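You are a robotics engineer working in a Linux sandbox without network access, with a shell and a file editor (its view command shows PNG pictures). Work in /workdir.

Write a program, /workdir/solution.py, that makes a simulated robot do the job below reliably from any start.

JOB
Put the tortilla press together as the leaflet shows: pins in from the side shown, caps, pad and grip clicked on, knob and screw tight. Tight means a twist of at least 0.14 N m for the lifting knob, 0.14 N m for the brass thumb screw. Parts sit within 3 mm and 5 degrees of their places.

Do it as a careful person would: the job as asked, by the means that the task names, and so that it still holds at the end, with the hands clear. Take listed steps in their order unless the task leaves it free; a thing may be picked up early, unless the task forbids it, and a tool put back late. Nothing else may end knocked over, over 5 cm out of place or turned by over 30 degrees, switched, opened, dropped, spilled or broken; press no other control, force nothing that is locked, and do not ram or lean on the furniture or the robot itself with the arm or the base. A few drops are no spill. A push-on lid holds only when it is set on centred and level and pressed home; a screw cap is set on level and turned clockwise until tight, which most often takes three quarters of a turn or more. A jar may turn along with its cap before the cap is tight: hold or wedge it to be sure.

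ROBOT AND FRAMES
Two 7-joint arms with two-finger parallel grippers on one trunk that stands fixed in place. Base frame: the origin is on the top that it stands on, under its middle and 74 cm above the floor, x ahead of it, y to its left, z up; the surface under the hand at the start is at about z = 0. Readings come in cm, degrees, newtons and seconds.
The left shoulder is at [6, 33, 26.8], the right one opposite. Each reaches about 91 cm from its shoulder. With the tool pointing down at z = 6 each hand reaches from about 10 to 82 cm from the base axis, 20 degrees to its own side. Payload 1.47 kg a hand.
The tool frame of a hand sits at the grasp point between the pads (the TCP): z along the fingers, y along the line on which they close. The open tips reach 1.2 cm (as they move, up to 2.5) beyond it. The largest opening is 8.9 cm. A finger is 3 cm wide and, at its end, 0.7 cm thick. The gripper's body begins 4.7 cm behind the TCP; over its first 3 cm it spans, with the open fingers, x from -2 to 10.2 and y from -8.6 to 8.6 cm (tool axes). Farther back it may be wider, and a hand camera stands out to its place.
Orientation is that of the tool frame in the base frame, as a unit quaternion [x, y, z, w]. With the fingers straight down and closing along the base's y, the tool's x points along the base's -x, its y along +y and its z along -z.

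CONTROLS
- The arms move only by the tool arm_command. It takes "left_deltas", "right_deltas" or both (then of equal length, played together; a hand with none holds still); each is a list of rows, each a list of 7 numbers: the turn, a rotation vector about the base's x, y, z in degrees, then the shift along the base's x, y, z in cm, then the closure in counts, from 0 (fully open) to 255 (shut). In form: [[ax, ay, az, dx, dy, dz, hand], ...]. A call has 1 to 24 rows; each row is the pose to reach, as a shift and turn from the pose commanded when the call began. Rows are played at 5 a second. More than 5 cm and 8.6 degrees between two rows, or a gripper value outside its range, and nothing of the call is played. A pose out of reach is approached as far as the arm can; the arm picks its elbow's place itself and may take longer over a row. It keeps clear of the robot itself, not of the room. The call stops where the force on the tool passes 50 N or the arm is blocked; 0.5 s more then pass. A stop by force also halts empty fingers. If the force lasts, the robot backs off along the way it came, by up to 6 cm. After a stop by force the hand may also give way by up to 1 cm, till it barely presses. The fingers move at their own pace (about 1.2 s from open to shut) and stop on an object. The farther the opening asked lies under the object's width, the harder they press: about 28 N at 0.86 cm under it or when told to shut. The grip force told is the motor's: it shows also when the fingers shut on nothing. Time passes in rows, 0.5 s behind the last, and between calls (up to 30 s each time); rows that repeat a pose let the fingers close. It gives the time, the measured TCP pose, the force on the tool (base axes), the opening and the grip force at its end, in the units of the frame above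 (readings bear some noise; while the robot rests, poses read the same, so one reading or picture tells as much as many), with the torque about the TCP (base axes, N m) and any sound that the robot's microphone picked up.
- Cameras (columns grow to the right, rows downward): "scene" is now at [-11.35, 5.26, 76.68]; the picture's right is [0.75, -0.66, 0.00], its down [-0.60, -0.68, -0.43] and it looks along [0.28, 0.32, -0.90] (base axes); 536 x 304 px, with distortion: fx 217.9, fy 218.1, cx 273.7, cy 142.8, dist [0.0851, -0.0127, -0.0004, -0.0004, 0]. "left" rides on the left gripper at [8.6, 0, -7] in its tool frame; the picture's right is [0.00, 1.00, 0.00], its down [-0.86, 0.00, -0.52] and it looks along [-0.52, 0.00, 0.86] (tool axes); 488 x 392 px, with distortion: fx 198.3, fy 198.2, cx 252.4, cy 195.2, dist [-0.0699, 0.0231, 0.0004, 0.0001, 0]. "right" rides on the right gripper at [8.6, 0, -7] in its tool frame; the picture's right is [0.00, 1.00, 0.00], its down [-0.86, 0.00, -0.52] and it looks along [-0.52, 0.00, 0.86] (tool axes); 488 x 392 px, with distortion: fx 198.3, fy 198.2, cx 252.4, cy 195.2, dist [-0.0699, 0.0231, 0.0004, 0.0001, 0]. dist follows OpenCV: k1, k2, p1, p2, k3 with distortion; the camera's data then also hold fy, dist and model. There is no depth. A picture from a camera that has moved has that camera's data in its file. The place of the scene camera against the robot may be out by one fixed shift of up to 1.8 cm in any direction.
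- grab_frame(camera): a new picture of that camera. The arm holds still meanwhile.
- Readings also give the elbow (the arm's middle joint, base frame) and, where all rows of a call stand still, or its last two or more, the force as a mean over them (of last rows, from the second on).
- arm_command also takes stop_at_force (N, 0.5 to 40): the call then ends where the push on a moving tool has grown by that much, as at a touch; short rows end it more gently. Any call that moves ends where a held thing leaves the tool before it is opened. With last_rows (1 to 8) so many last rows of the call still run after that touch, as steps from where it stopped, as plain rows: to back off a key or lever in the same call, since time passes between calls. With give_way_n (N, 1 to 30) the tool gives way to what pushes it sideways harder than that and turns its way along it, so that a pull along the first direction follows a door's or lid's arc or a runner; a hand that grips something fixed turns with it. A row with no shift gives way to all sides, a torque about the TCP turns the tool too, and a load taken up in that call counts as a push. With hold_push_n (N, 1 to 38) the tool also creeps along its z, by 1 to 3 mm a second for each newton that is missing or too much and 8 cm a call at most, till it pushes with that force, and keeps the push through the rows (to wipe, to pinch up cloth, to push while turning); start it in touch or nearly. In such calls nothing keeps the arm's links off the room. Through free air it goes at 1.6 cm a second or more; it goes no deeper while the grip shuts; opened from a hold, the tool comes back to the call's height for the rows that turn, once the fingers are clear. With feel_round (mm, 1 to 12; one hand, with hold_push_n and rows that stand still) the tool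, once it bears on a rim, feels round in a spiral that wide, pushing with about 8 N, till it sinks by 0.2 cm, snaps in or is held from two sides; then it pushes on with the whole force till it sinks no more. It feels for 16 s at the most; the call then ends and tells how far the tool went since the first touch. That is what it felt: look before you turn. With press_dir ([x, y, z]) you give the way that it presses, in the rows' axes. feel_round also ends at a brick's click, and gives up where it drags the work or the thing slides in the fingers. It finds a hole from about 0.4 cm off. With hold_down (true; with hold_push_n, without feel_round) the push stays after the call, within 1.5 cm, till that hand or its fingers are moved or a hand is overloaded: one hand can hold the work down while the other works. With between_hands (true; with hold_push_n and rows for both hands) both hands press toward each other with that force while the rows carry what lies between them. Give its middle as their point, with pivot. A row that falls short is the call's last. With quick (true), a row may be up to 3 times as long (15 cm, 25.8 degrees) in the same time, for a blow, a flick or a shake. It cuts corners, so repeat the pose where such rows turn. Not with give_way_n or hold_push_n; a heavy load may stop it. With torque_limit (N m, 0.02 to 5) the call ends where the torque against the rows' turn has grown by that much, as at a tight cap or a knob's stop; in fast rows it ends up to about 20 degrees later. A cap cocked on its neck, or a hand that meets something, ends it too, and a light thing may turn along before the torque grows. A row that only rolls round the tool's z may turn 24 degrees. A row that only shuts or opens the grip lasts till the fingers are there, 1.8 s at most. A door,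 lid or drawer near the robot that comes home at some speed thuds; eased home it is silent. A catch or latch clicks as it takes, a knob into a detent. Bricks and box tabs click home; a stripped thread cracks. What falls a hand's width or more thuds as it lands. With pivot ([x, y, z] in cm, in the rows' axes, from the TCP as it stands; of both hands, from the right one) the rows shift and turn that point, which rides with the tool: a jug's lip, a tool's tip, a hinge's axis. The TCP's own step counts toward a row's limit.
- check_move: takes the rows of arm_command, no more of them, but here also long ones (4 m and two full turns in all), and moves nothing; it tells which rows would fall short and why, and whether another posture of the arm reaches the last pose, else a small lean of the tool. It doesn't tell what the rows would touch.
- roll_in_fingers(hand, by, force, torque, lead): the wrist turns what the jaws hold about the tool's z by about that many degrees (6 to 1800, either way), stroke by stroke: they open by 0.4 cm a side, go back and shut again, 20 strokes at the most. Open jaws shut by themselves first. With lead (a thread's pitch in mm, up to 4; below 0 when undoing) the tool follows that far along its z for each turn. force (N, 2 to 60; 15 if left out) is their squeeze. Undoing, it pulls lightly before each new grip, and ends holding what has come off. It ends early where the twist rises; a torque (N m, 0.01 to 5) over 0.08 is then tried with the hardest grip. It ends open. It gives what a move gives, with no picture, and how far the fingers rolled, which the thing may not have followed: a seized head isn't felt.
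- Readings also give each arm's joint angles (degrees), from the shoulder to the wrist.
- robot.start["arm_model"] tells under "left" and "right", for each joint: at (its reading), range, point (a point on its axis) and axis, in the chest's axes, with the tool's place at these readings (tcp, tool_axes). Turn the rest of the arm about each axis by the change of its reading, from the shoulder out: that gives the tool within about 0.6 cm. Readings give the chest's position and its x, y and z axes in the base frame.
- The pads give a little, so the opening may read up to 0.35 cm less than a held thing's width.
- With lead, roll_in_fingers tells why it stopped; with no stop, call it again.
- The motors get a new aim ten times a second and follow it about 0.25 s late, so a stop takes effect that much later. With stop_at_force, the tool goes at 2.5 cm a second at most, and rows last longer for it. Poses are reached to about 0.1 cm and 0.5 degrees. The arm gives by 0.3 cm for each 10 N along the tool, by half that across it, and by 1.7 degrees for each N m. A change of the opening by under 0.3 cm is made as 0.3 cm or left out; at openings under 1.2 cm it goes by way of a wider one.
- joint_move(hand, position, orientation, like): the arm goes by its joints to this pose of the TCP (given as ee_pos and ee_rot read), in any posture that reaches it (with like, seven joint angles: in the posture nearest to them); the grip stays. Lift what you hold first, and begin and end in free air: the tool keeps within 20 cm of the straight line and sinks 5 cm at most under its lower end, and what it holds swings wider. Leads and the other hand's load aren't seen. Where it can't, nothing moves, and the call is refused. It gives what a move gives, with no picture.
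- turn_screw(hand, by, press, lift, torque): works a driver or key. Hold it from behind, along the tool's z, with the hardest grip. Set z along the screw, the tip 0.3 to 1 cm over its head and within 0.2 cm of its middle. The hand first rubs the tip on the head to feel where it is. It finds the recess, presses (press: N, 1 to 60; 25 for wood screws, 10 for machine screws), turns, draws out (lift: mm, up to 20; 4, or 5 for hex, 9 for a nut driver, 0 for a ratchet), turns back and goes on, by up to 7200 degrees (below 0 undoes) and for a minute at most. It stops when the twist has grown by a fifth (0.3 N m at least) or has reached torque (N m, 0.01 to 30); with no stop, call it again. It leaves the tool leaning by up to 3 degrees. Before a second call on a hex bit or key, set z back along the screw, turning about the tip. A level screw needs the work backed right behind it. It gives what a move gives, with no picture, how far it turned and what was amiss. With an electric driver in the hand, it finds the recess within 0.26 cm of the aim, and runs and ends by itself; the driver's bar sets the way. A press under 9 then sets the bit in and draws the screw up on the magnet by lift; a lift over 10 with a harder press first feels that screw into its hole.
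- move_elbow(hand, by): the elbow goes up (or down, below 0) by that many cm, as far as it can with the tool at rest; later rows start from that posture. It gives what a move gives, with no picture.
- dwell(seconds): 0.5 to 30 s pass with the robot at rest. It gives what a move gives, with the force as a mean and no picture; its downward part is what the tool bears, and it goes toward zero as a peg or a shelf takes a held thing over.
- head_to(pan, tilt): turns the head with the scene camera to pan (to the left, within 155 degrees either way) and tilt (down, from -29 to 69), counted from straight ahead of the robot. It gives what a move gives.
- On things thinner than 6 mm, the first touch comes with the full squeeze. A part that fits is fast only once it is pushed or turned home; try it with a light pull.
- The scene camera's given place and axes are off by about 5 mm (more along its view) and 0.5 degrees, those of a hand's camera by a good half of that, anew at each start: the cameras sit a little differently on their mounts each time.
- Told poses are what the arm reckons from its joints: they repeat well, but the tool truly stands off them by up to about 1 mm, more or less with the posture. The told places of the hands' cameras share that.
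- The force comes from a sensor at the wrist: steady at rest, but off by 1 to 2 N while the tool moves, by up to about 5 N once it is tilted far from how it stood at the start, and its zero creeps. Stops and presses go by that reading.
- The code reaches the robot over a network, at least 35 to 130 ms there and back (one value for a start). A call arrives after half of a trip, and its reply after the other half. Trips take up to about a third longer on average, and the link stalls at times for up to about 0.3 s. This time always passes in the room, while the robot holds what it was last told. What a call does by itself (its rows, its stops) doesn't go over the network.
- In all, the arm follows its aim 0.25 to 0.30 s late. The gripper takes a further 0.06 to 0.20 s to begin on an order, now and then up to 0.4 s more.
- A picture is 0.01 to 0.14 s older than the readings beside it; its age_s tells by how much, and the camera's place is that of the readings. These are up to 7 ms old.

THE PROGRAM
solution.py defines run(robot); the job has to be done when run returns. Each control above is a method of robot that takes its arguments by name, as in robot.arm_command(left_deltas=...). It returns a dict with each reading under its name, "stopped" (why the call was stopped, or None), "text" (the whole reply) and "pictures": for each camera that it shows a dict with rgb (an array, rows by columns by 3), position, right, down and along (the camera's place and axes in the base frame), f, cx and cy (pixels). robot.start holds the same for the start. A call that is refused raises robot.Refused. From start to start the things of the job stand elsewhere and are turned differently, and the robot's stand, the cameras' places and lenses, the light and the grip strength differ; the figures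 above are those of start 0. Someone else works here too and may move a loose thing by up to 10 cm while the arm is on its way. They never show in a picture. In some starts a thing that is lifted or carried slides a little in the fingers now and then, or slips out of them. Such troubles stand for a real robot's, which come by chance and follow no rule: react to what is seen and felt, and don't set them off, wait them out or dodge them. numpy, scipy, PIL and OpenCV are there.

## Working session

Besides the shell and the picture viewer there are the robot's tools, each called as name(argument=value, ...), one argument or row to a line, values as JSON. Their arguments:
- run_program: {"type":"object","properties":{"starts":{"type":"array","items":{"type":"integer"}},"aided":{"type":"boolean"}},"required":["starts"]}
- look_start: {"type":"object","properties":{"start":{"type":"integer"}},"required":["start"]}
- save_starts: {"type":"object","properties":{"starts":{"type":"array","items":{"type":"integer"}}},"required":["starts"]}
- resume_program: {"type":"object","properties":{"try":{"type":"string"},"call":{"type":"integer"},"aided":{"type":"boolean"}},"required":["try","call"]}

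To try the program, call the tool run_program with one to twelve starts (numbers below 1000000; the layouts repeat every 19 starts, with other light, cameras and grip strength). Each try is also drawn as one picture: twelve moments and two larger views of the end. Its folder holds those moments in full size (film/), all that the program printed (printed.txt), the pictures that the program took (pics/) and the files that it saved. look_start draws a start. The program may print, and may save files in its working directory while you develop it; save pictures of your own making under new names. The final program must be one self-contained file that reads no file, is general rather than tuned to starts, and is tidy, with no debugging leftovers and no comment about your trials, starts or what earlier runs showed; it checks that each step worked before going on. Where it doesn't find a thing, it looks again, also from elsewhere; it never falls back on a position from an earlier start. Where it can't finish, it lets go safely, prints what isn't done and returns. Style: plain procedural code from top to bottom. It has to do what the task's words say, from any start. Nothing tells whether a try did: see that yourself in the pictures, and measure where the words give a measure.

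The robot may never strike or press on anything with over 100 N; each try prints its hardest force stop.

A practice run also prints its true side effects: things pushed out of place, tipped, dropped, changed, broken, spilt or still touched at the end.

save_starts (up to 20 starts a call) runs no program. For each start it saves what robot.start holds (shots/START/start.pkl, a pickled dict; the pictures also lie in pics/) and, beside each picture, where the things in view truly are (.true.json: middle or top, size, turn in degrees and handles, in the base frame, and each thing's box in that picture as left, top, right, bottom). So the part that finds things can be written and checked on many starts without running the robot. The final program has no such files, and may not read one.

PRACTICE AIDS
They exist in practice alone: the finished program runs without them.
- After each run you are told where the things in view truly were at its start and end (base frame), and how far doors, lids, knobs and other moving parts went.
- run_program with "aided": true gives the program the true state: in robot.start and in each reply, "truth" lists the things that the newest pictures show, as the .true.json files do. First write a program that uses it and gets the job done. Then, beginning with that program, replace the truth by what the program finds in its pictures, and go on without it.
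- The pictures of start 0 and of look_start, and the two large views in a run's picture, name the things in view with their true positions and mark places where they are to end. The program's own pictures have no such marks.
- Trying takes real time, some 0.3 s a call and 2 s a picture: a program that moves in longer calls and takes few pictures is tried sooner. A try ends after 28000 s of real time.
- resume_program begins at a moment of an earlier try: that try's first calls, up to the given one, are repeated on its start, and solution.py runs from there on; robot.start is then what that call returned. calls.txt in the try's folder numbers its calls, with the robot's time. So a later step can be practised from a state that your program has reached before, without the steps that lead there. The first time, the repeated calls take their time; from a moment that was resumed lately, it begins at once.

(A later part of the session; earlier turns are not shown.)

View /workdir/dev/end065.png

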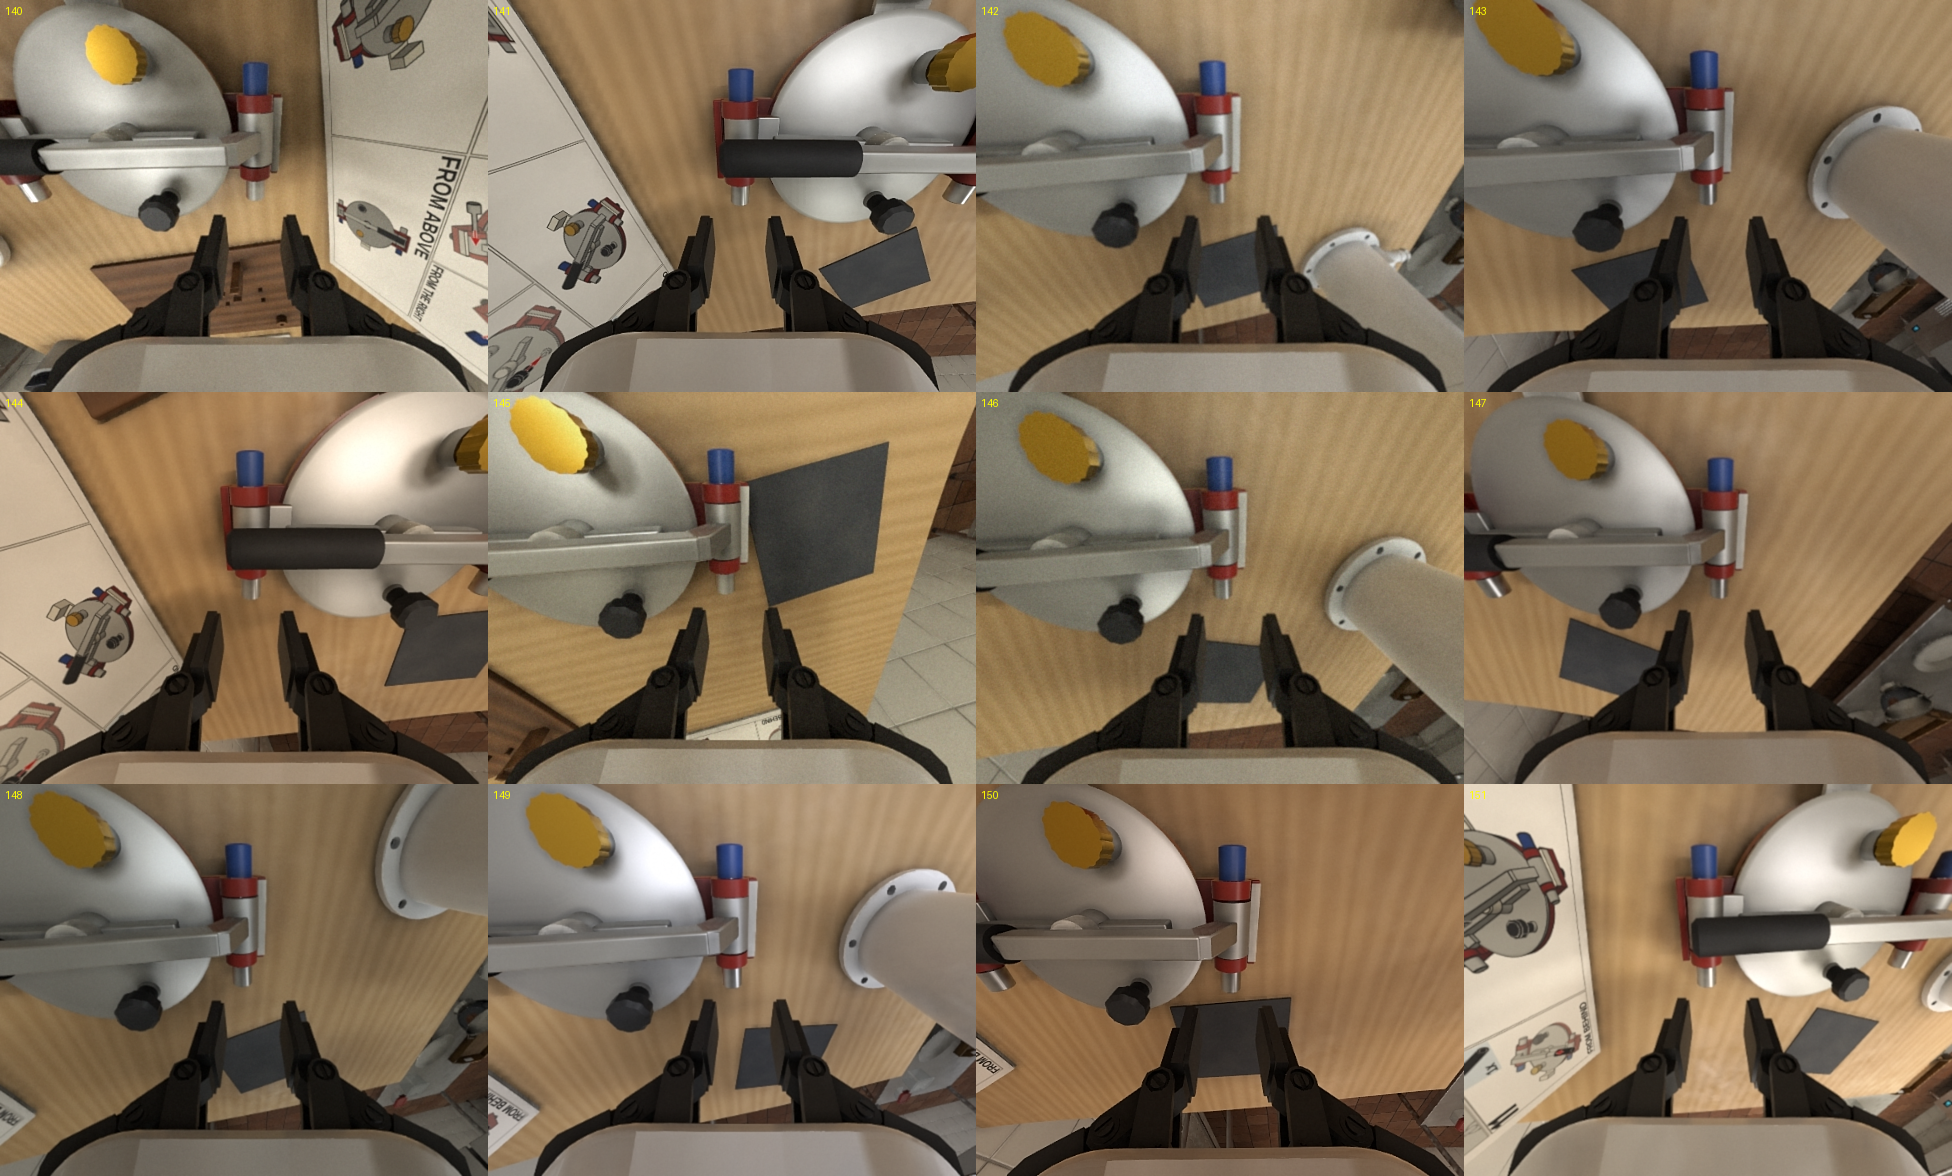

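```bash
cd /workdir && python3 -c "
from PIL import Image, ImageDraw
import glob
W,H=326,262
for part,rng in (('a',range(140,146)),('b',range(146,152))):
  M=Image.new('RGB',(W*6,H*6))
  for i,s in enumerate(rng):
    fs=sorted(glob.glob(f'runs/065_start{s}/pics/*_left.png'))[-7:-1]
    for j,f in enumerate(fs):
        im=Image.open(f).convert('RGB').resize((W,H)); ImageDraw.Draw(im).text((5,5),str(s)+' '+f[-12:-9],fill=(255,255,0))
        M.paste(im,(j*W,i*H))
  M.save(f'dev/end065{part}.png')
"
```

```text
(no output)
```

View /workdir/dev/end065a.png

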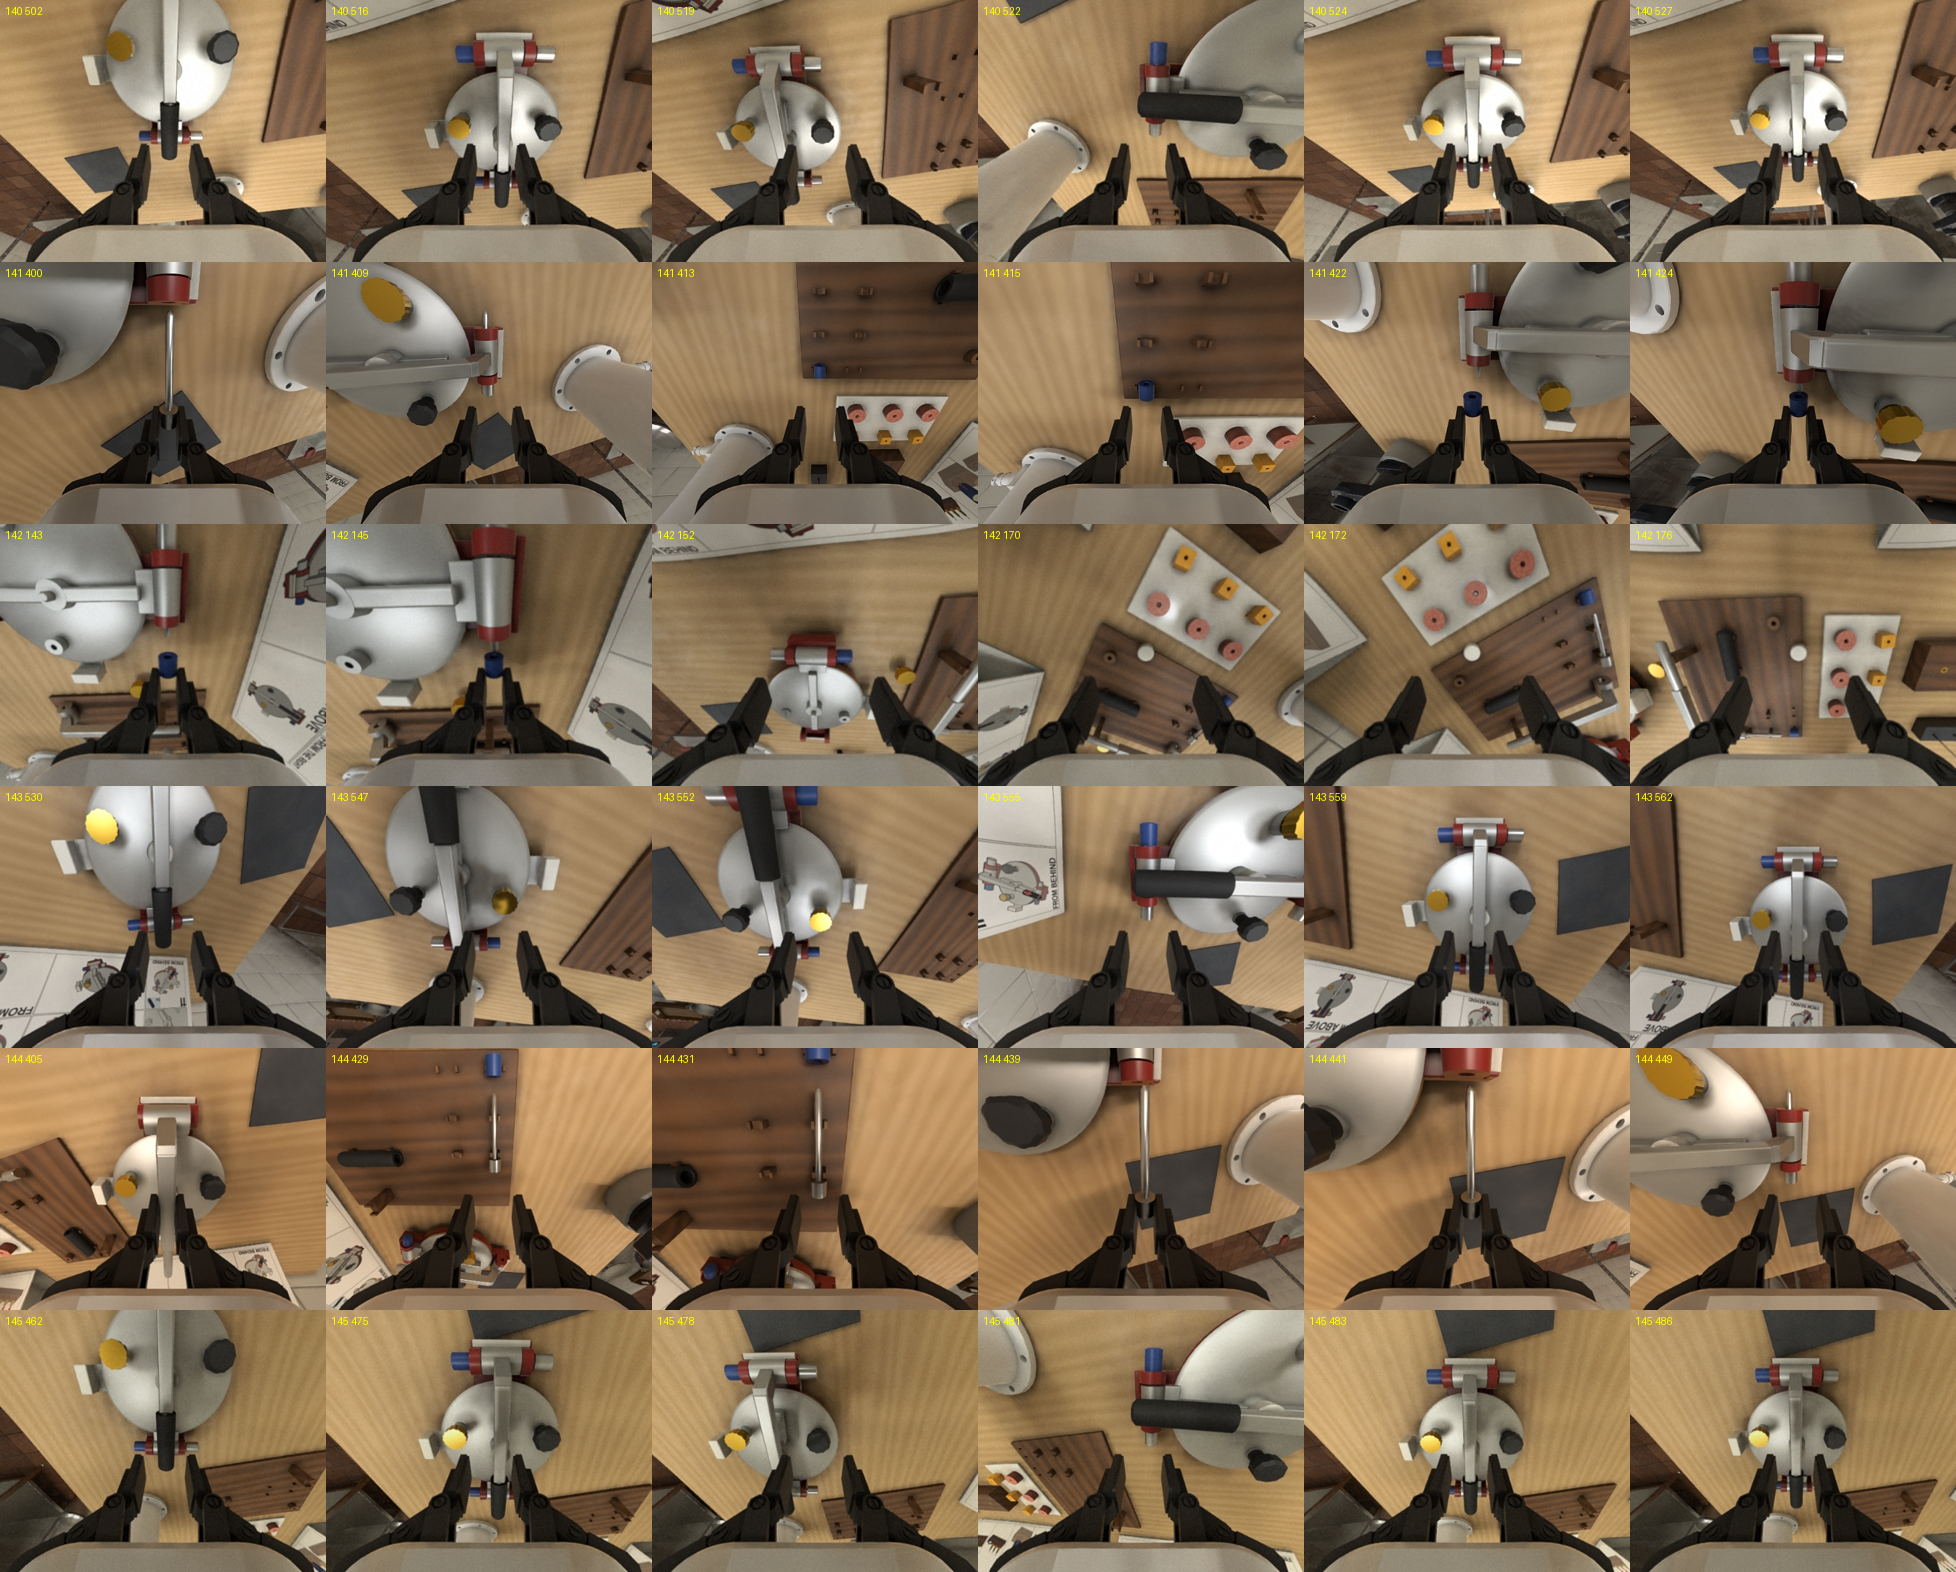

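View /workdir/dev/end065b.png

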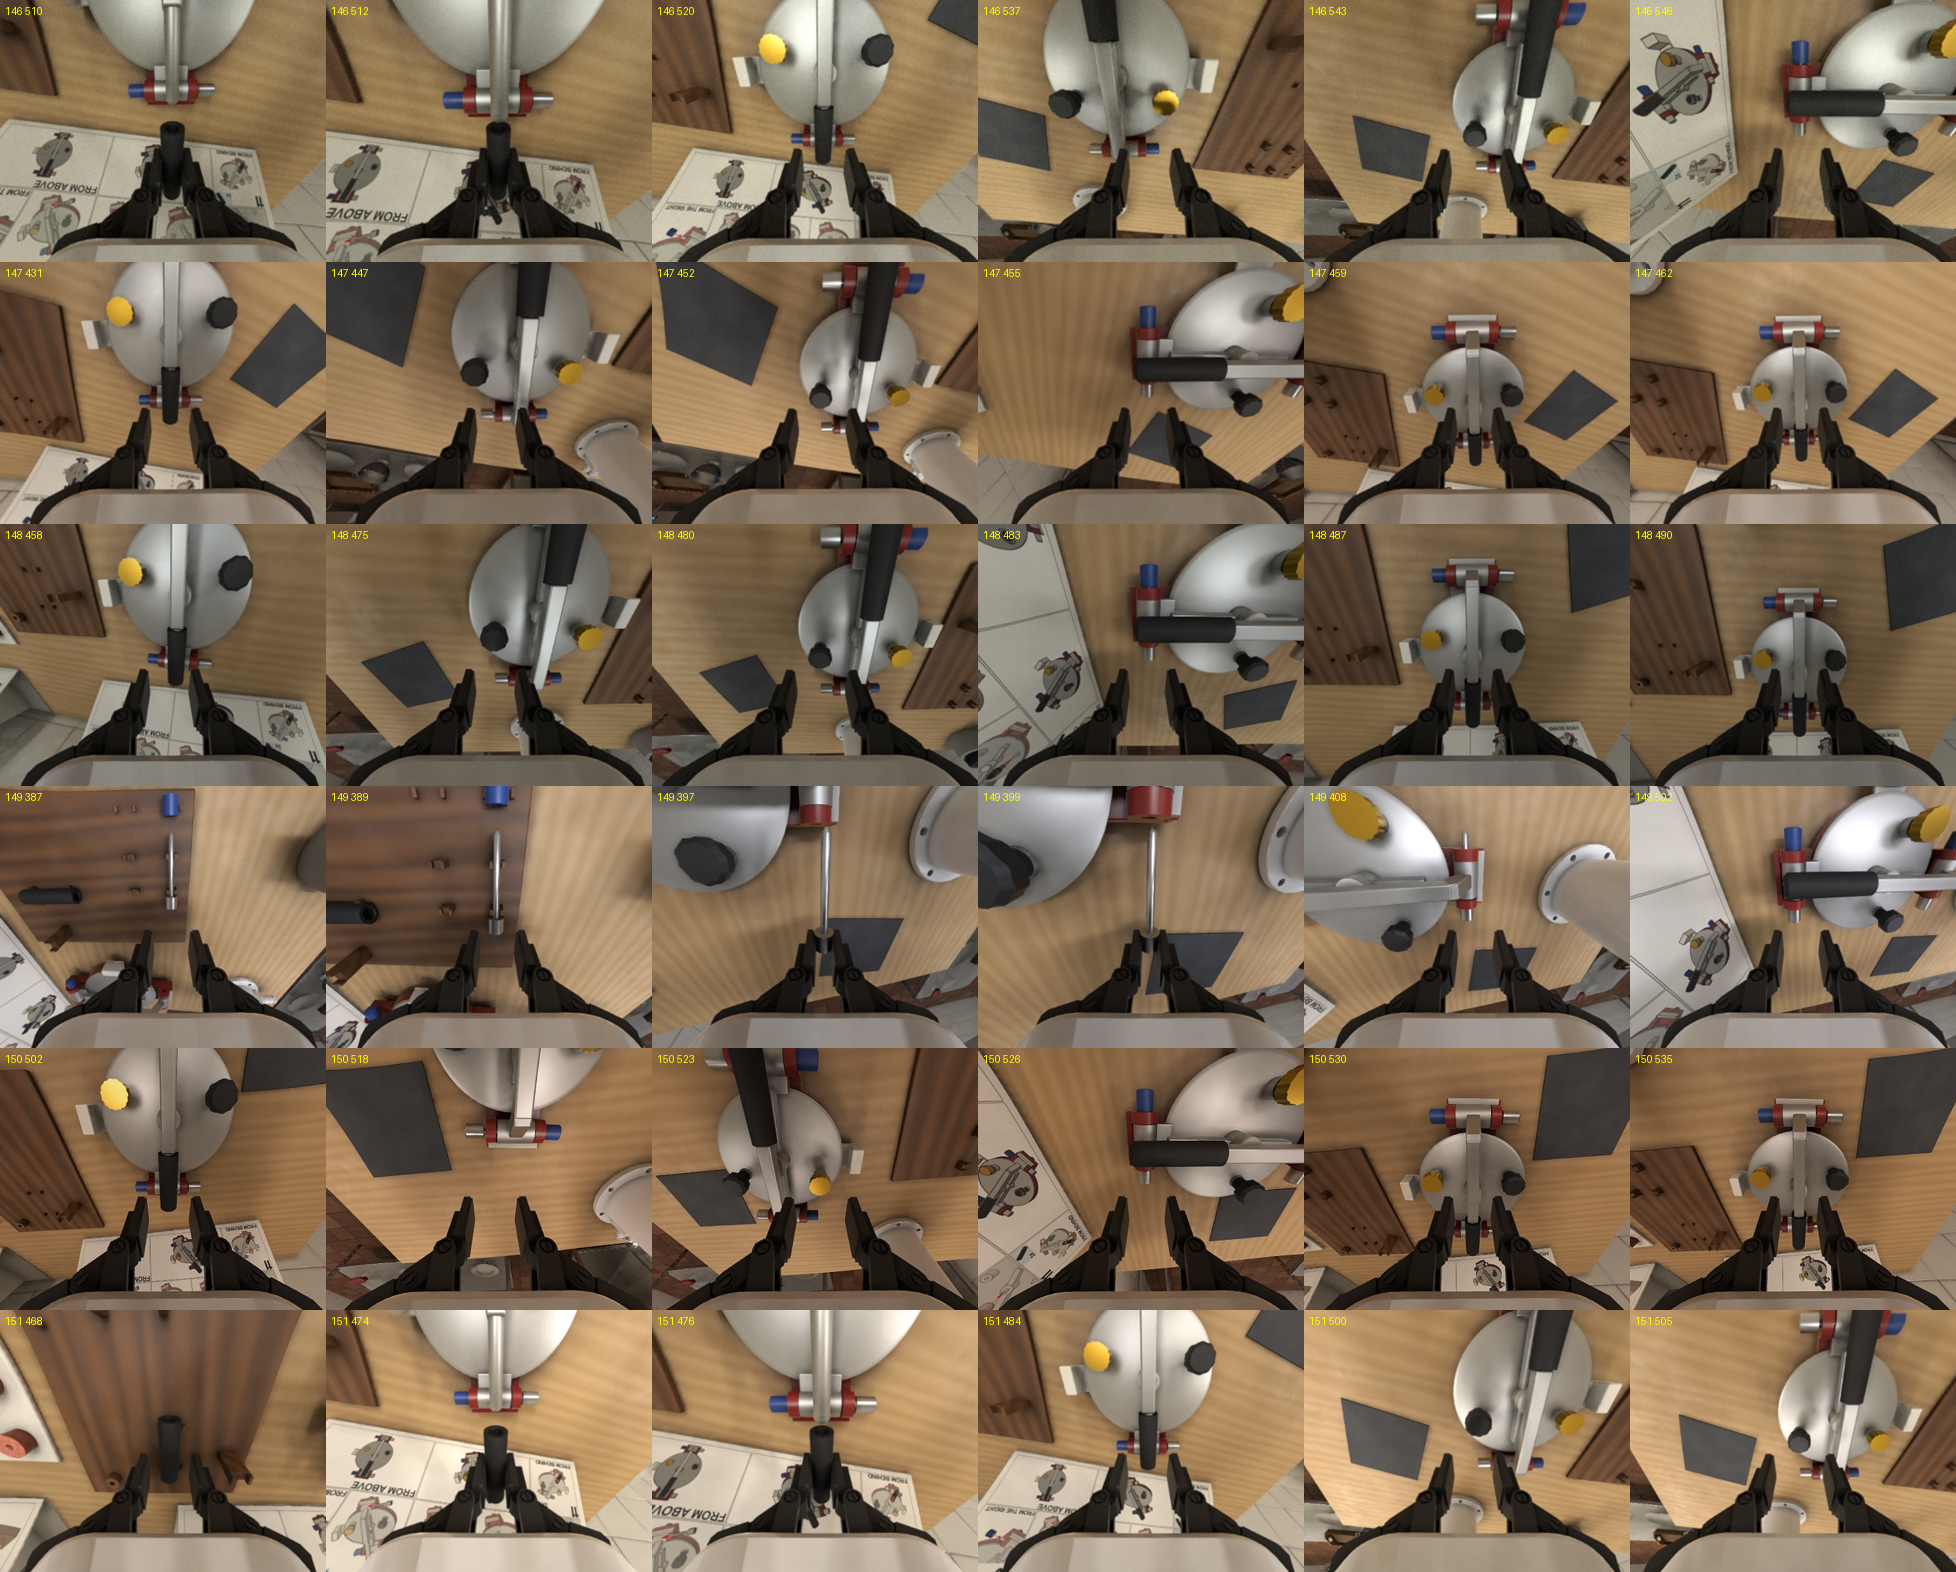

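```bash
cd /workdir && python3 -c "
from PIL import Image, ImageDraw
import glob
W,H=326,262
rng=(141,142,144,149,151)
M=Image.new('RGB',(W*6,H*len(rng)))
for i,s in enumerate(rng):
    fs=sorted(glob.glob(f'runs/065_start{s}/pics/*.png'))[-6:]
    for j,f in enumerate(fs):
        im=Image.open(f).convert('RGB').resize((W,H)); ImageDraw.Draw(im).text((5,5),str(s)+' '+f.split('/')[-1],fill=(255,255,0))
        M.paste(im,(j*W,i*H))
M.save(f'dev/end065c.png')
"; cat dev/mk.sh; head -30 runs/065_start148/calls.txt; for s in $(seq 140 151); do echo "== $s"; cat runs/065_start$s/printed.txt; done
```

```text
#!/bin/bash
# mk.sh [experiment.py] : library + logger + experiment -> solution.py
cd /workdir; cat $(ls src/[a-y]_*.py) dev/x.py $1 > solution.py; python3 -c "import ast;ast.parse(open('solution.py').read())"; date
1 1.0 s arm_command
2 2.6 s joint_move
3 6.4 s arm_command
4 11.1 s arm_command
5 12.7 s arm_command
6 12.8 s grab_frame
7 14.6 s arm_command
8 16.0 s arm_command
9 16.1 s grab_frame
10 17.5 s arm_command
11 18.7 s arm_command
12 18.8 s grab_frame
13 24.9 s arm_command
14 25.9 s arm_command
15 27.3 s joint_move
16 29.9 s arm_command
17 30.0 s grab_frame
18 32.1 s arm_command
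19 33.9 s arm_command
20 33.9 s grab_frame
21 36.0 s arm_command
22 37.4 s arm_command
23 37.4 s grab_frame
24 68.0 s arm_command
25 69.6 s arm_command
26 69.6 s grab_frame
27 70.9 s arm_command
28 71.0 s grab_frame
29 73.1 s arm_command
30 74.1 s arm_command
== 140
The press is put together.
== 141
The press is put together.
== 142
The press is put together.
== 143
liner: the liner can't be fitted as it is held
liner: the liner can't be fitted as it is held
liner: the liner can't be fitted as it is held
The press is put together.
== 144
screw: the screw has slipped out of the fingers
The press is put together.
== 145
The press is put together.
== 146
pad: the pad is not where it was
The press is put together.
== 147
The press is put together.
== 148
The press is put together.
== 149
liner: the liner is not where it was
The press is put together.
== 150
The press is put together.
== 151
The press is put together.
```

View /workdir/dev/end065c.png

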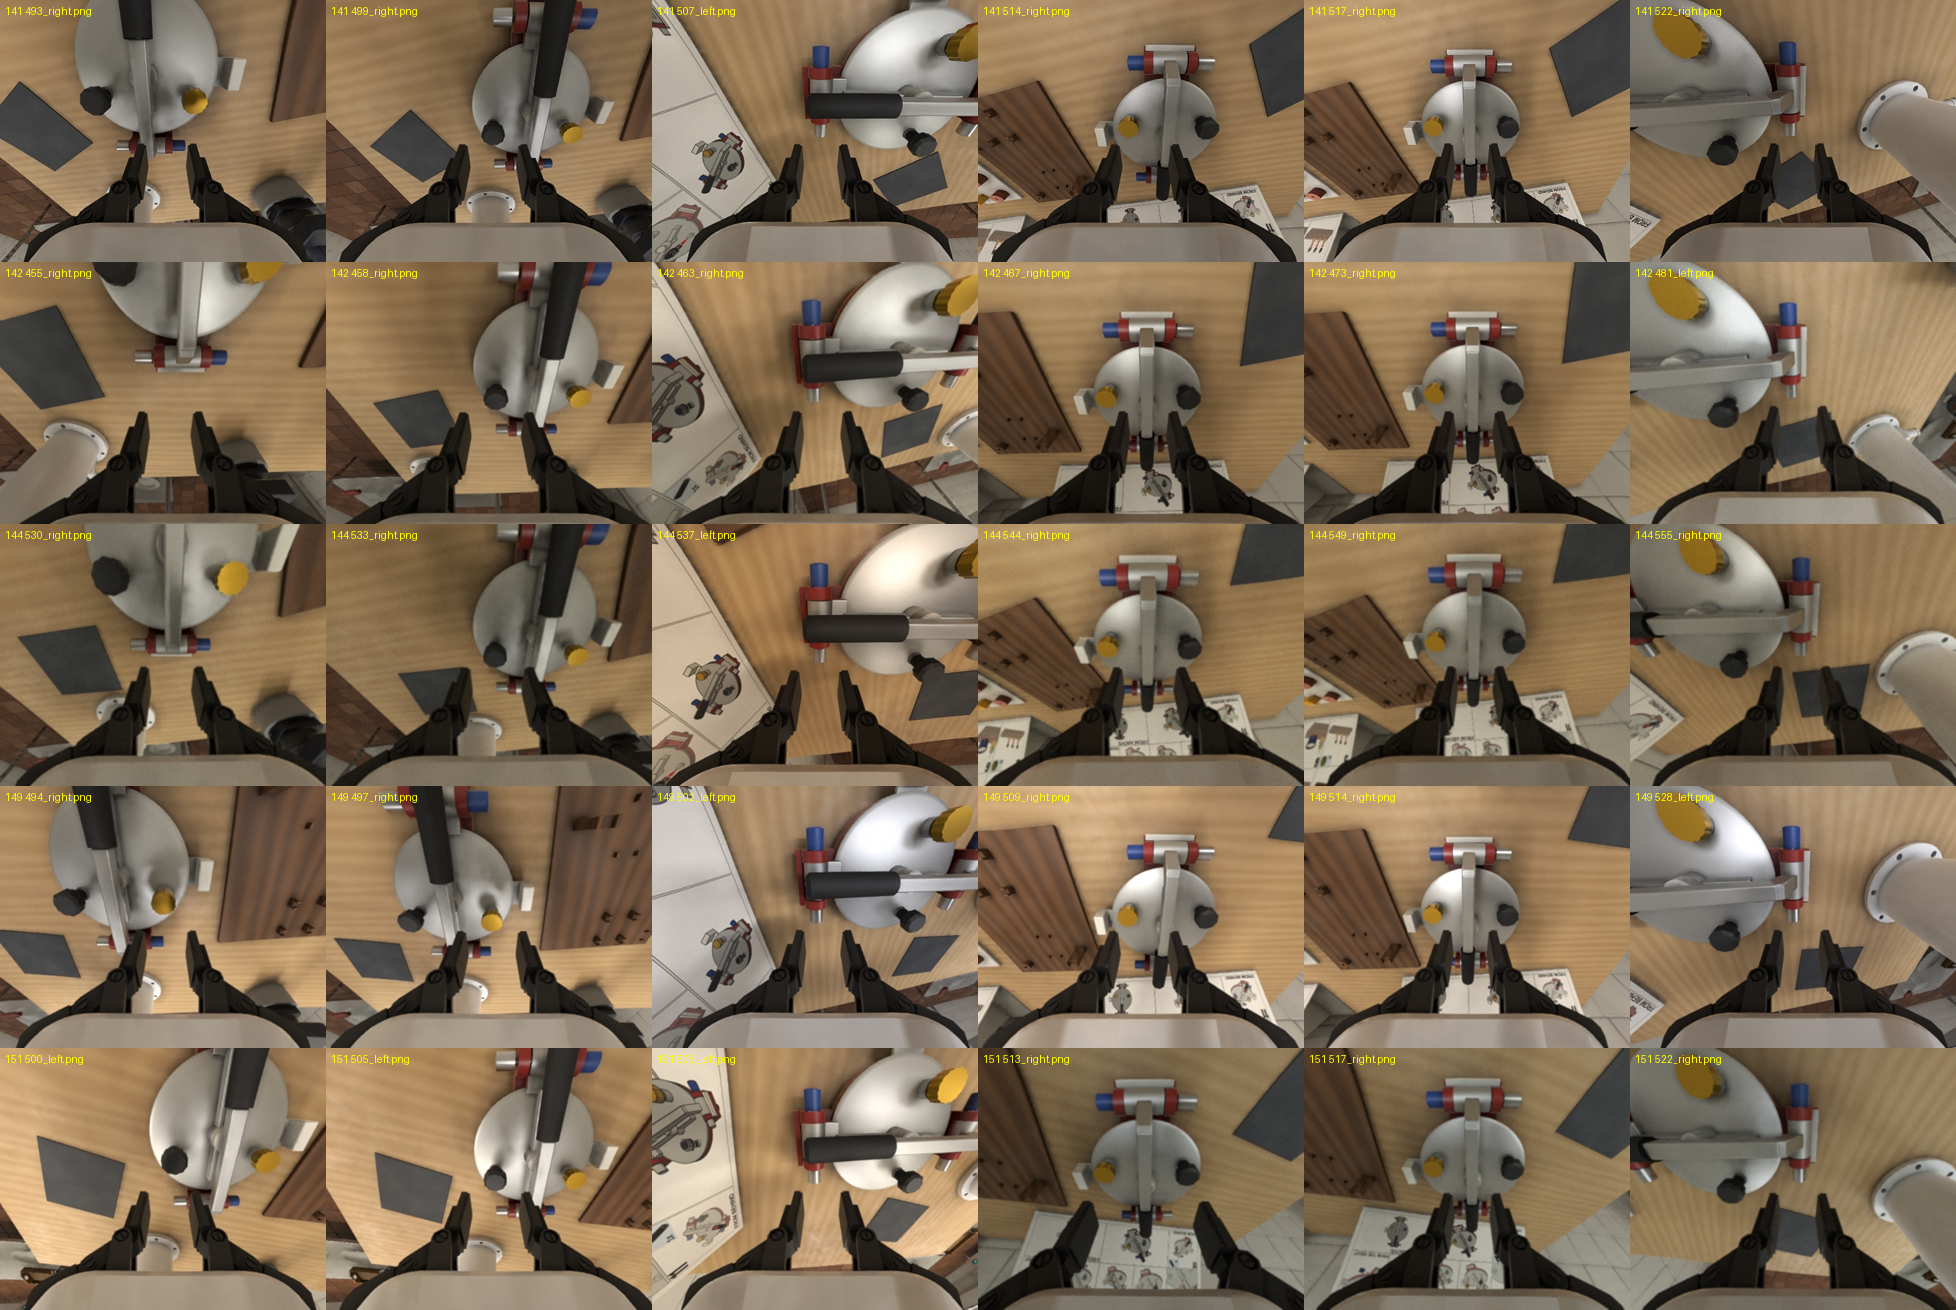

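```bash
cd /workdir && cat dev/x.py && dev/mk.sh && cat src/j_motion.py
```

```text
# ======================================================== development logger
import pickle, time, traceback, copy
np.set_printoptions(precision=2, suppress=True, linewidth=200)
TN={'base':'press base','board':'parts board','liner':'press liner','plate':'top plate','pad':'lever pad','knob':'lifting knob','screw':'brass thumb screw','lever':'press lever','grip':'lever grip','pin':'hinge pin','cap':'pin cap'}
_LOG=open('log.txt','w'); _N=[0]; _VIEWS=[]; _STATES=[]; _DEPTH=[0]
def log(*a):
    print('%4d %6.1f'%(_N[0],NOW.get('clock',0)),'  '*_DEPTH[0]+' '.join(str(x) for x in a),file=_LOG,flush=True)
def ps(T): return '%s x%.1f z%s'%(T[:3,3],heading(T[:3,0]),np.round(T[:3,2],3))
def terr(name,T):
    if T is None: return ''
    k=kind_of(name); ts=[t for t in (NOW.get('truth') or []) if t['name']==TN[k]]
    if not ts: return ''
    m=middle_of(name,T); t=min(ts,key=lambda t:np.linalg.norm(m-t['centre']))
    if k in RESTS: return 'ERR %s tilt %.0f/%s'%(m-t['centre'],angle(T[:3,2],Z),t['tilt'])
    yaw=heading(T[:3,0])
    return 'ERR %s yaw %.1f'%(m-t['centre'],wrap(yaw-t['yaw']))
_STD=('clock','left_','right_','chest','head pan','stops so far','hardest press','left joints allow','right joints allow','stopped','truth'); _HARD=['']
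class _Spy:
    def __init__(s,r): s._r=r; s.start=r.start; s.Refused=r.Refused
    def __getattr__(s,n):
        f=getattr(s._r,n)
        def g(**k):
            _N[0]+=1
            try: r=f(**k)
            except s._r.Refused as e:
                log('REFUSED',n,str(e)[:200]); raise
            if n=='grab_frame':
                if 'truth' in r: NOW['truth']=r['truth']
                return r
            h=k.get('hand') or ('left' if 'left_deltas' in k else 'right')
            ex=[l for l in r['text'].split('\n') if l and not l.startswith(_STD)]
            for l in r['text'].split('\n'):
                if l.startswith('hardest press') and l!=_HARD[0]: _HARD[0]=l; print(l)
                elif 'leant' in l: print(l)
            F=np.array(r[h+'_force'])
            if r['stopped'] or ex or np.linalg.norm(F)>4 or n!='arm_command':
                log('.',n[:5],h[0],r[h+'_ee_pos'],'F',F,'gap',r[h+'_finger_gap'],(r['stopped'] or '')[:70],ex or '','t=%.1f'%r['clock'])
            return r
        return g
def _wrap(fn,before=None,after=None,indent=False):
    f=globals()[fn]
    def g(*a,**k):
        if before: log(before(*a,**k))
        _DEPTH[0]+=indent; t0=time.process_time()
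        try: r=f(*a,**k)
        finally: _DEPTH[0]-=indent
        if after:
            s=after(r,*a,**k)
            if s: log(s+(' cpu %.1f'%(time.process_time()-t0) if time.process_time()-t0>1 else ''))
        return r
    globals()[fn]=g
def _state(): return copy.deepcopy(dict(WORLD=WORLD,BEARER=BEARER,MOUNT=MOUNT,LOAD=LOAD,LOST=LOST,DONE=DONE,FAILED=FAILED,BUSY=BUSY,CLOSURE=CLOSURE,INSPECTED=INSPECTED,LAID=LAID,WOOD=WOOD,NOW={k:v for k,v in NOW.items() if k not in ('robot','pictures','arm_model')}))
def _looked(v,hand):
    _VIEWS.append(dict(call=_N[0],camera=hand,told=v['tool']@MOUNT[hand],focal=v['focal'],centre=v['centre'],dist=v['dist'],tool=v['tool'],gap=v['gap'],joints={h:joints_of(h) for h in HANDS},state=_state()))
    return 'look %s %s'%(hand,ps(tool(hand)))
def _work(name):
    _STATES.append((_N[0],name,_state())); return '== work_on '+name
def _way(w): return w and '%s cost %.1f start-tool %s goal-tool %s'%(w['hand'],w['cost'],ps(w['start']@w['grasp']),ps(w['goal']@w['grasp']))
_wrap('look',after=_looked)
_wrap('work_on',before=_work,indent=True)
_wrap('fit_mount',after=lambda r,v:'mount %s share %.2f'%(r[0][:3,3]-[8.6,0,-7],r[1]))
_wrap('search',after=lambda r,n,*a:'search %s mark %.2f %s %s'%(n,r[0],r[1] is not None and ps(r[1]),terr(n,r[1])))
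_wrap('way_to_seat',after=lambda r,n,s:_DEPTH[0]<=2 and 'way_to_seat %s'%_way(r))
_wrap('way_by_table',after=lambda r,n,s:'way_by_table %s'%_way(r),indent=True)
_wrap('roomier_places',after=lambda r,*a:'roomier %s from %s cramp %.1f'%(len(r[0]) and '%s %.1f'%(ps(r[0][0]),r[1][0]),ps(WORLD['base']),cramping(WORLD['base'][None])[0]))
_wrap('way_to_shove',after=lambda r,n,*a:'way_to_shove %s %s'%(n,r and '%s %.1f %s -> %s'%(r['hand'],r['cost'],ps(r['start']),r['end'][:3,3])))
_wrap('push',after=lambda r,h,g,l,*a:'push left %.2f lim %s at %s'%(r,l,tool(h)[:3,3]))
_wrap('travel',after=lambda r,h,g:'travelled %s %s q%s'%(h,ps(tool(h)),joints_of(h).round(0)))
_wrap('out_of_seat',after=lambda r,n,*a:'out_of_seat %s %.2f'%(n,r))
_wrap('close_at',after=lambda r,h,g,n:'closed on %s gap %.2f at %s'%(n,gap(h),ps(tool(h))))
_wrap('let_go',after=lambda r,h,o:'let go')
_LAST={}
_fit=fit
def fit(name,T,views,*a,**k):
    r=_fit(name,T,views,*a,**k); _LAST.setdefault('shares',[]).append(r[1]); return r
_judged=judged
def judged(*a,**k):
    r=_judged(*a,**k); _LAST.setdefault('marks',[]).append(r[0]); return r
def _clear(f):
    def g(*a,**k):
        _LAST.clear(); return f(*a,**k)
    return g
for _n in ('refit','check_loose','check_load'): globals()[_n]=_clear(globals()[_n])
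_wrap('refit',after=lambda r,n,v,*a,**k:'refit %s %s share %.2f col %.2f %s %s'%(n,r,max(_LAST['shares']),colour_match(n,WORLD[n],v),ps(WORLD[n]),terr(n,WORLD[n])))
_wrap('check_loose',after=lambda r,n,v:'loose %s mark %.2f %s %s'%(n,max(_LAST['marks']),ps(WORLD[n]),terr(n,WORLD[n])))
_wrap('check_load',after=lambda r,v:'load share %.2f n%d moved %s turned %s %s'%(max(_LAST['shares']),len(_LAST['shares']),middle_of(LOAD['name'],LOAD['frame'])-middle_of(LOAD['name'],LOAD['taken']),rotation_between(LOAD['taken'],LOAD['frame']).round(1),terr(LOAD['name'],load_frame()))+' TAKEN '+terr(LOAD['name'],tool(LOAD['hand'])@LOAD['taken'])+' s0 %.2f'%_LAST['shares'][0])
_wrap('lose',before=lambda n,w:'LOSE %s %s marks %s'%(n,w,np.round(max(_LAST.get('marks',[0])),2)))
for _n in ('find','fetch','deliver','set_down','make_room','clear_away'): _wrap(_n,before=lambda *a,_n=_n:_n+' '+' '.join(map(str,a)),indent=True)
_print=print
def print(*a,**k):
    if 'file' not in k: log('PRINT',*a); _print('[%d %.0f]'%(_N[0],NOW.get('clock',0)),*a)
    else: _print(*a,**k)
_run=run
def run(robot):
    try: _run(_Spy(robot))
    except Exception:
        print(traceback.format_exc()[-1200:])
    finally:
        pickle.dump(dict(views=_VIEWS,states=_STATES,ROOM={k:(v.astype(np.float16) if v.dtype.kind=='f' else v) for k,v in ROOM.items()}),open('log.pkl','wb'))
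        print('cpu %.0f'%time.process_time())
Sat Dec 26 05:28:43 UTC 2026
# ---------------------------------------------------------------- moving the arms

NOW = {}    # the robot, its latest readings, and how many snaps it has heard
CLOSURE = {"left": 0, "right": 0}
LOAD = {}   # the part that is held: name, hand, the way planned, and its frame in the tool's axes as taken and as last seen
LOST = {}   # the things to be looked for, each with its last frame
INSPECTED = set()   # the loose parts that have been seen from close by
LAID = set()   # the parts that a hand has laid down, so that it is known which way round they are
PARK = {"left": pointing_down((26, 77, 38), 70), "right": pointing_down((46, -35, 38), 0)}


class Trouble(Exception):
    """A step did not go as it should."""


def tool(hand):
    return frame(NOW[hand + "_ee_pos"], Rotation.from_quat(NOW[hand + "_ee_rot"]).as_matrix())


def gap(hand):
    return NOW[hand + "_finger_gap"]


def joints_of(hand):
    return np.array(NOW[hand + "_joint angles"], float)


def load_frame():
    return tool(LOAD["hand"]) @ LOAD["frame"]


def forget(name):
    """Notes that a thing has to be looked for again."""
    if LOAD.get("name") == name:
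        LOST[name] = load_frame()
        LOAD.clear()
    else:
        LOST[name] = WORLD[name]
    INSPECTED.discard(name)
    if name not in ("base", "board"):
        WORLD.pop(name, None)
        BEARER.pop(name, None)


def lose(name, why):
    forget(name)
    LAID.discard(name)
    raise Trouble("the %s %s" % (name, why))


def call(control, **arguments):
    """Runs one of the robot's controls and notes its readings. Tells why it stopped or was refused, if it was."""
    try:
        NOW.update(getattr(NOW["robot"], control)(**arguments))
    except NOW["robot"].Refused as refusal:
        return str(refusal)
    NOW["snaps"] += any(line.startswith("heard") and "snap" in line for line in NOW["text"].splitlines())
    if LOAD and gap(LOAD["hand"]) < WIDTH[kind_of(LOAD["name"])] / 2:
        lose(LOAD["name"], "has slipped out of the fingers")
    return NOW["stopped"]


def play(hand, frames, **options):
    """Moves the tool through some frames, five a second."""
    here = tool(hand)
    for first in range(0, len(frames), 20):
        batch = frames[first:first + 20]
        rows = [[*map(float, rotation_between(here, T)), *map(float, T[:3, 3] - here[:3, 3]), CLOSURE[hand]] for T in batch]
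        stopped, here = call("arm_command", **{hand + "_deltas": rows}, **options), batch[-1]
        if stopped:
            return stopped
    return None


def move(hand, goal, step=3.0, **options):
    """Moves the tool in a straight line."""
    here = tool(hand)
    shift, turning = goal[:3, 3] - here[:3, 3], rotation_between(here, goal)
    count = max(1, int(np.ceil(max(np.linalg.norm(shift) / step, np.linalg.norm(turning) / 7))))
    frames = [frame(here[:3, 3] + shift * k / count, turn(turning, np.linalg.norm(turning) * k / count) @ here[:3, :3]) for k in range(1, count + 1)]
    return play(hand, frames + frames[-1:], **options)


def apart(A, B):
    """How far two frames differ, with six degrees counted as a centimetre."""
    return float(max(np.linalg.norm(A[:3, 3] - B[:3, 3]), np.linalg.norm(rotation_between(A, B)) / 6))


def hand_points(hand):
    """Points all over a hand and what it holds, in the tool's axes."""
    held = [at(LOAD["frame"], joined(shape_of(LOAD["name"]))["points"][::3])] if LOAD else []
    return np.vstack([finger_points(gap(hand)), body_points(gap(hand)), *held])


def lifted(hand, T, vector):
    """A tool frame moved upwards, and aside in the plane of the pads if the robot's pedestals are in its way up."""
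    across, shifts = unit(np.cross(T[:3, 1], Z)), np.arange(-4, 4.1, 0.5)
    tools = np.array([shifted(T, vector * [1, 1, 0] + across * shift + Z * rise) for shift in shifts for rise in (1.5, 4, 7)])
    room = room_from_robot(hand, spread(tools, hand_points(hand))).reshape(len(shifts), -1).min(axis=1)
    return shifted(T, vector + across * shifts[(np.minimum(room, 0.7) - 0.3 * abs(shifts)).argmax()])


def backed(hand, T, distance):
    """A tool frame drawn back upwards, in the plane of the pads."""
    up = unit(Z - T[:3, 1] * T[2, 1])
    return lifted(hand, T, unit(2 * up - T[:3, 2]) * distance)


def give_up(hand, goal):
    FAILED.append((hand, goal))
    raise Trouble("the %s hand did not get to %s" % (hand, np.round(goal[:3, 3])))


def settle(hand, goal):
    """Goes to a frame nearby and trims what is left over."""
    for _ in range(3):
        if apart(tool(hand), goal) < 0.08 or move(hand, goal, 1.5):
            break
    if apart(tool(hand), goal) > 0.4:
        give_up(hand, goal)


def push(hand, goal, limit, step=0.3):
    """Moves straight towards a frame till something pushes back. Tells how far short of it the tool ends."""
    left = np.inf
    for _ in range(4):
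        stopped = move(hand, goal, step, stop_at_force=limit)
        before, left = left, np.linalg.norm(goal[:3, 3] - tool(hand)[:3, 3])
        if not stopped or left < 0.15 or before - left < 0.12:
            break
    if not stopped and left > 0.6:
        FAILED.append((hand, goal))
    return left


def set_gap(hand, opening):
    closure = round(float(np.clip(255 * (1 - opening / OPEN_GAP), 0, 255)))
    if closure != CLOSURE[hand] or abs(gap(hand) - opening) > 0.3:
        CLOSURE[hand] = closure
        play(hand, [tool(hand)])


def swing(hand, goal):
    """Moves an arm by its joints, into the posture with the elbow up."""
    return call("joint_move", hand=hand, position=goal[:3, 3].tolist(), like=postures(hand, goal[None])[0][0].tolist(),
                orientation=Rotation.from_matrix(goal[:3, :3]).as_quat().tolist())


def route(hand, goal):
    """Closely spaced frames along a low, clear way from above the tool to above a goal."""
    here, share = tool(hand), np.linspace(0, 1, 121)
    path = chain(hand, joints_of(hand) + np.outer(share, postures(hand, raised(goal, HOVER)[None])[0][0] - joints_of(hand)))[0]
    path[0], path[-1] = here, goal
    ends = path[[0, -1], :3, 3] - SHOULDER[hand] * [1, 1, 0]
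    bearing, radius, level = (np.interp(share, (0, 1), values) for values in
                              (np.arctan2(ends[:, 1], ends[:, 0]), np.linalg.norm(ends[:, :2], axis=1), ends[:, 2]))
    points, (_, _, padded, strange) = hand_points(hand), obstacles()
    top, ways = np.maximum(np.maximum(padded + 1.3, 6.3), strange * (6.3 if LOAD else 12.5)), []
    for bulge in (0, -3, 3, -7, 7, -12, 12):
        out = np.clip(radius + bulge * np.sin(np.pi * share), min(21 if hand == "left" else 38, radius.min()), max(66, radius.max()))
        path[:, :3, 3] = SHOULDER[hand] * [1, 1, 0] + np.c_[out * np.cos(bearing), out * np.sin(bearing), 0 * out]
        cloud = spread(path, points)
        need, along = -headroom(cloud, top), np.r_[0, np.linalg.norm(np.diff(cloud, axis=0), axis=-1).max(axis=1).cumsum()]
        path[:, 2, 3] = np.maximum((need - 0.6 * abs(along - along[:, None])).max(axis=1), level)
        squeeze = ramp(room_from_robot(hand, spread(path, points)), 2.5, -2).sum()
        ways.append((path[:, 2, 3].max() + path[:, 2, 3].mean() + 0.15 * abs(bulge) + squeeze, path.copy()))
    return min(ways, key=lambda way: way[0])[1]


def glide(hand, goal):
    """Lifts the tool, takes it across, and lowers it to a goal in free air."""
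    if not LOAD and abs(joints_of(hand)[2] - postures(hand, raised(tool(hand), 18)[None])[0][0, 2]) > 25:
        move(hand, raised(tool(hand), 18))
        swing(hand, tool(hand))
    path = route(hand, goal)
    rows = [path[0]]
    for T, ahead in zip(path, path[1:]):
        if np.linalg.norm(ahead[:3, 3] - rows[-1][:3, 3]) > 4 or np.linalg.norm(rotation_between(rows[-1], ahead)) > 7.8:
            rows.append(T)
    stopped = apart(tool(hand), path[0]) > 0.3 and move(hand, path[0])
    stopped = stopped or play(hand, rows[1:] + [path[-1]] * 2)
    if apart(tool(hand), path[-1]) > 1 and not (stopped and "force" in stopped):
        stopped = move(hand, raised(tool(hand), 17)) or swing(hand, raised(path[-1], 17))
    if stopped or apart(tool(hand), goal) > 0.3 and move(hand, goal) or apart(tool(hand), goal) > 1:
        give_up(hand, goal)


def travel(hand, goal):
    """Takes a hand to a goal, with the other one parked out of its way."""
    if hand not in BUSY:
        glide(OTHER[hand], PARK[OTHER[hand]])
        BUSY[0] = hand
    glide(hand, goal)


def look(hand):
    picture = NOW["robot"].grab_frame(camera=hand)["pictures"][hand]
    loads = [(shape_of(LOAD["name"]), load_frame())] if LOAD else []
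    return make_view(picture, hand, tool(hand), gap(hand), robot_shapes({arm: joints_of(arm) for arm in HANDS}, hand), loads)
```

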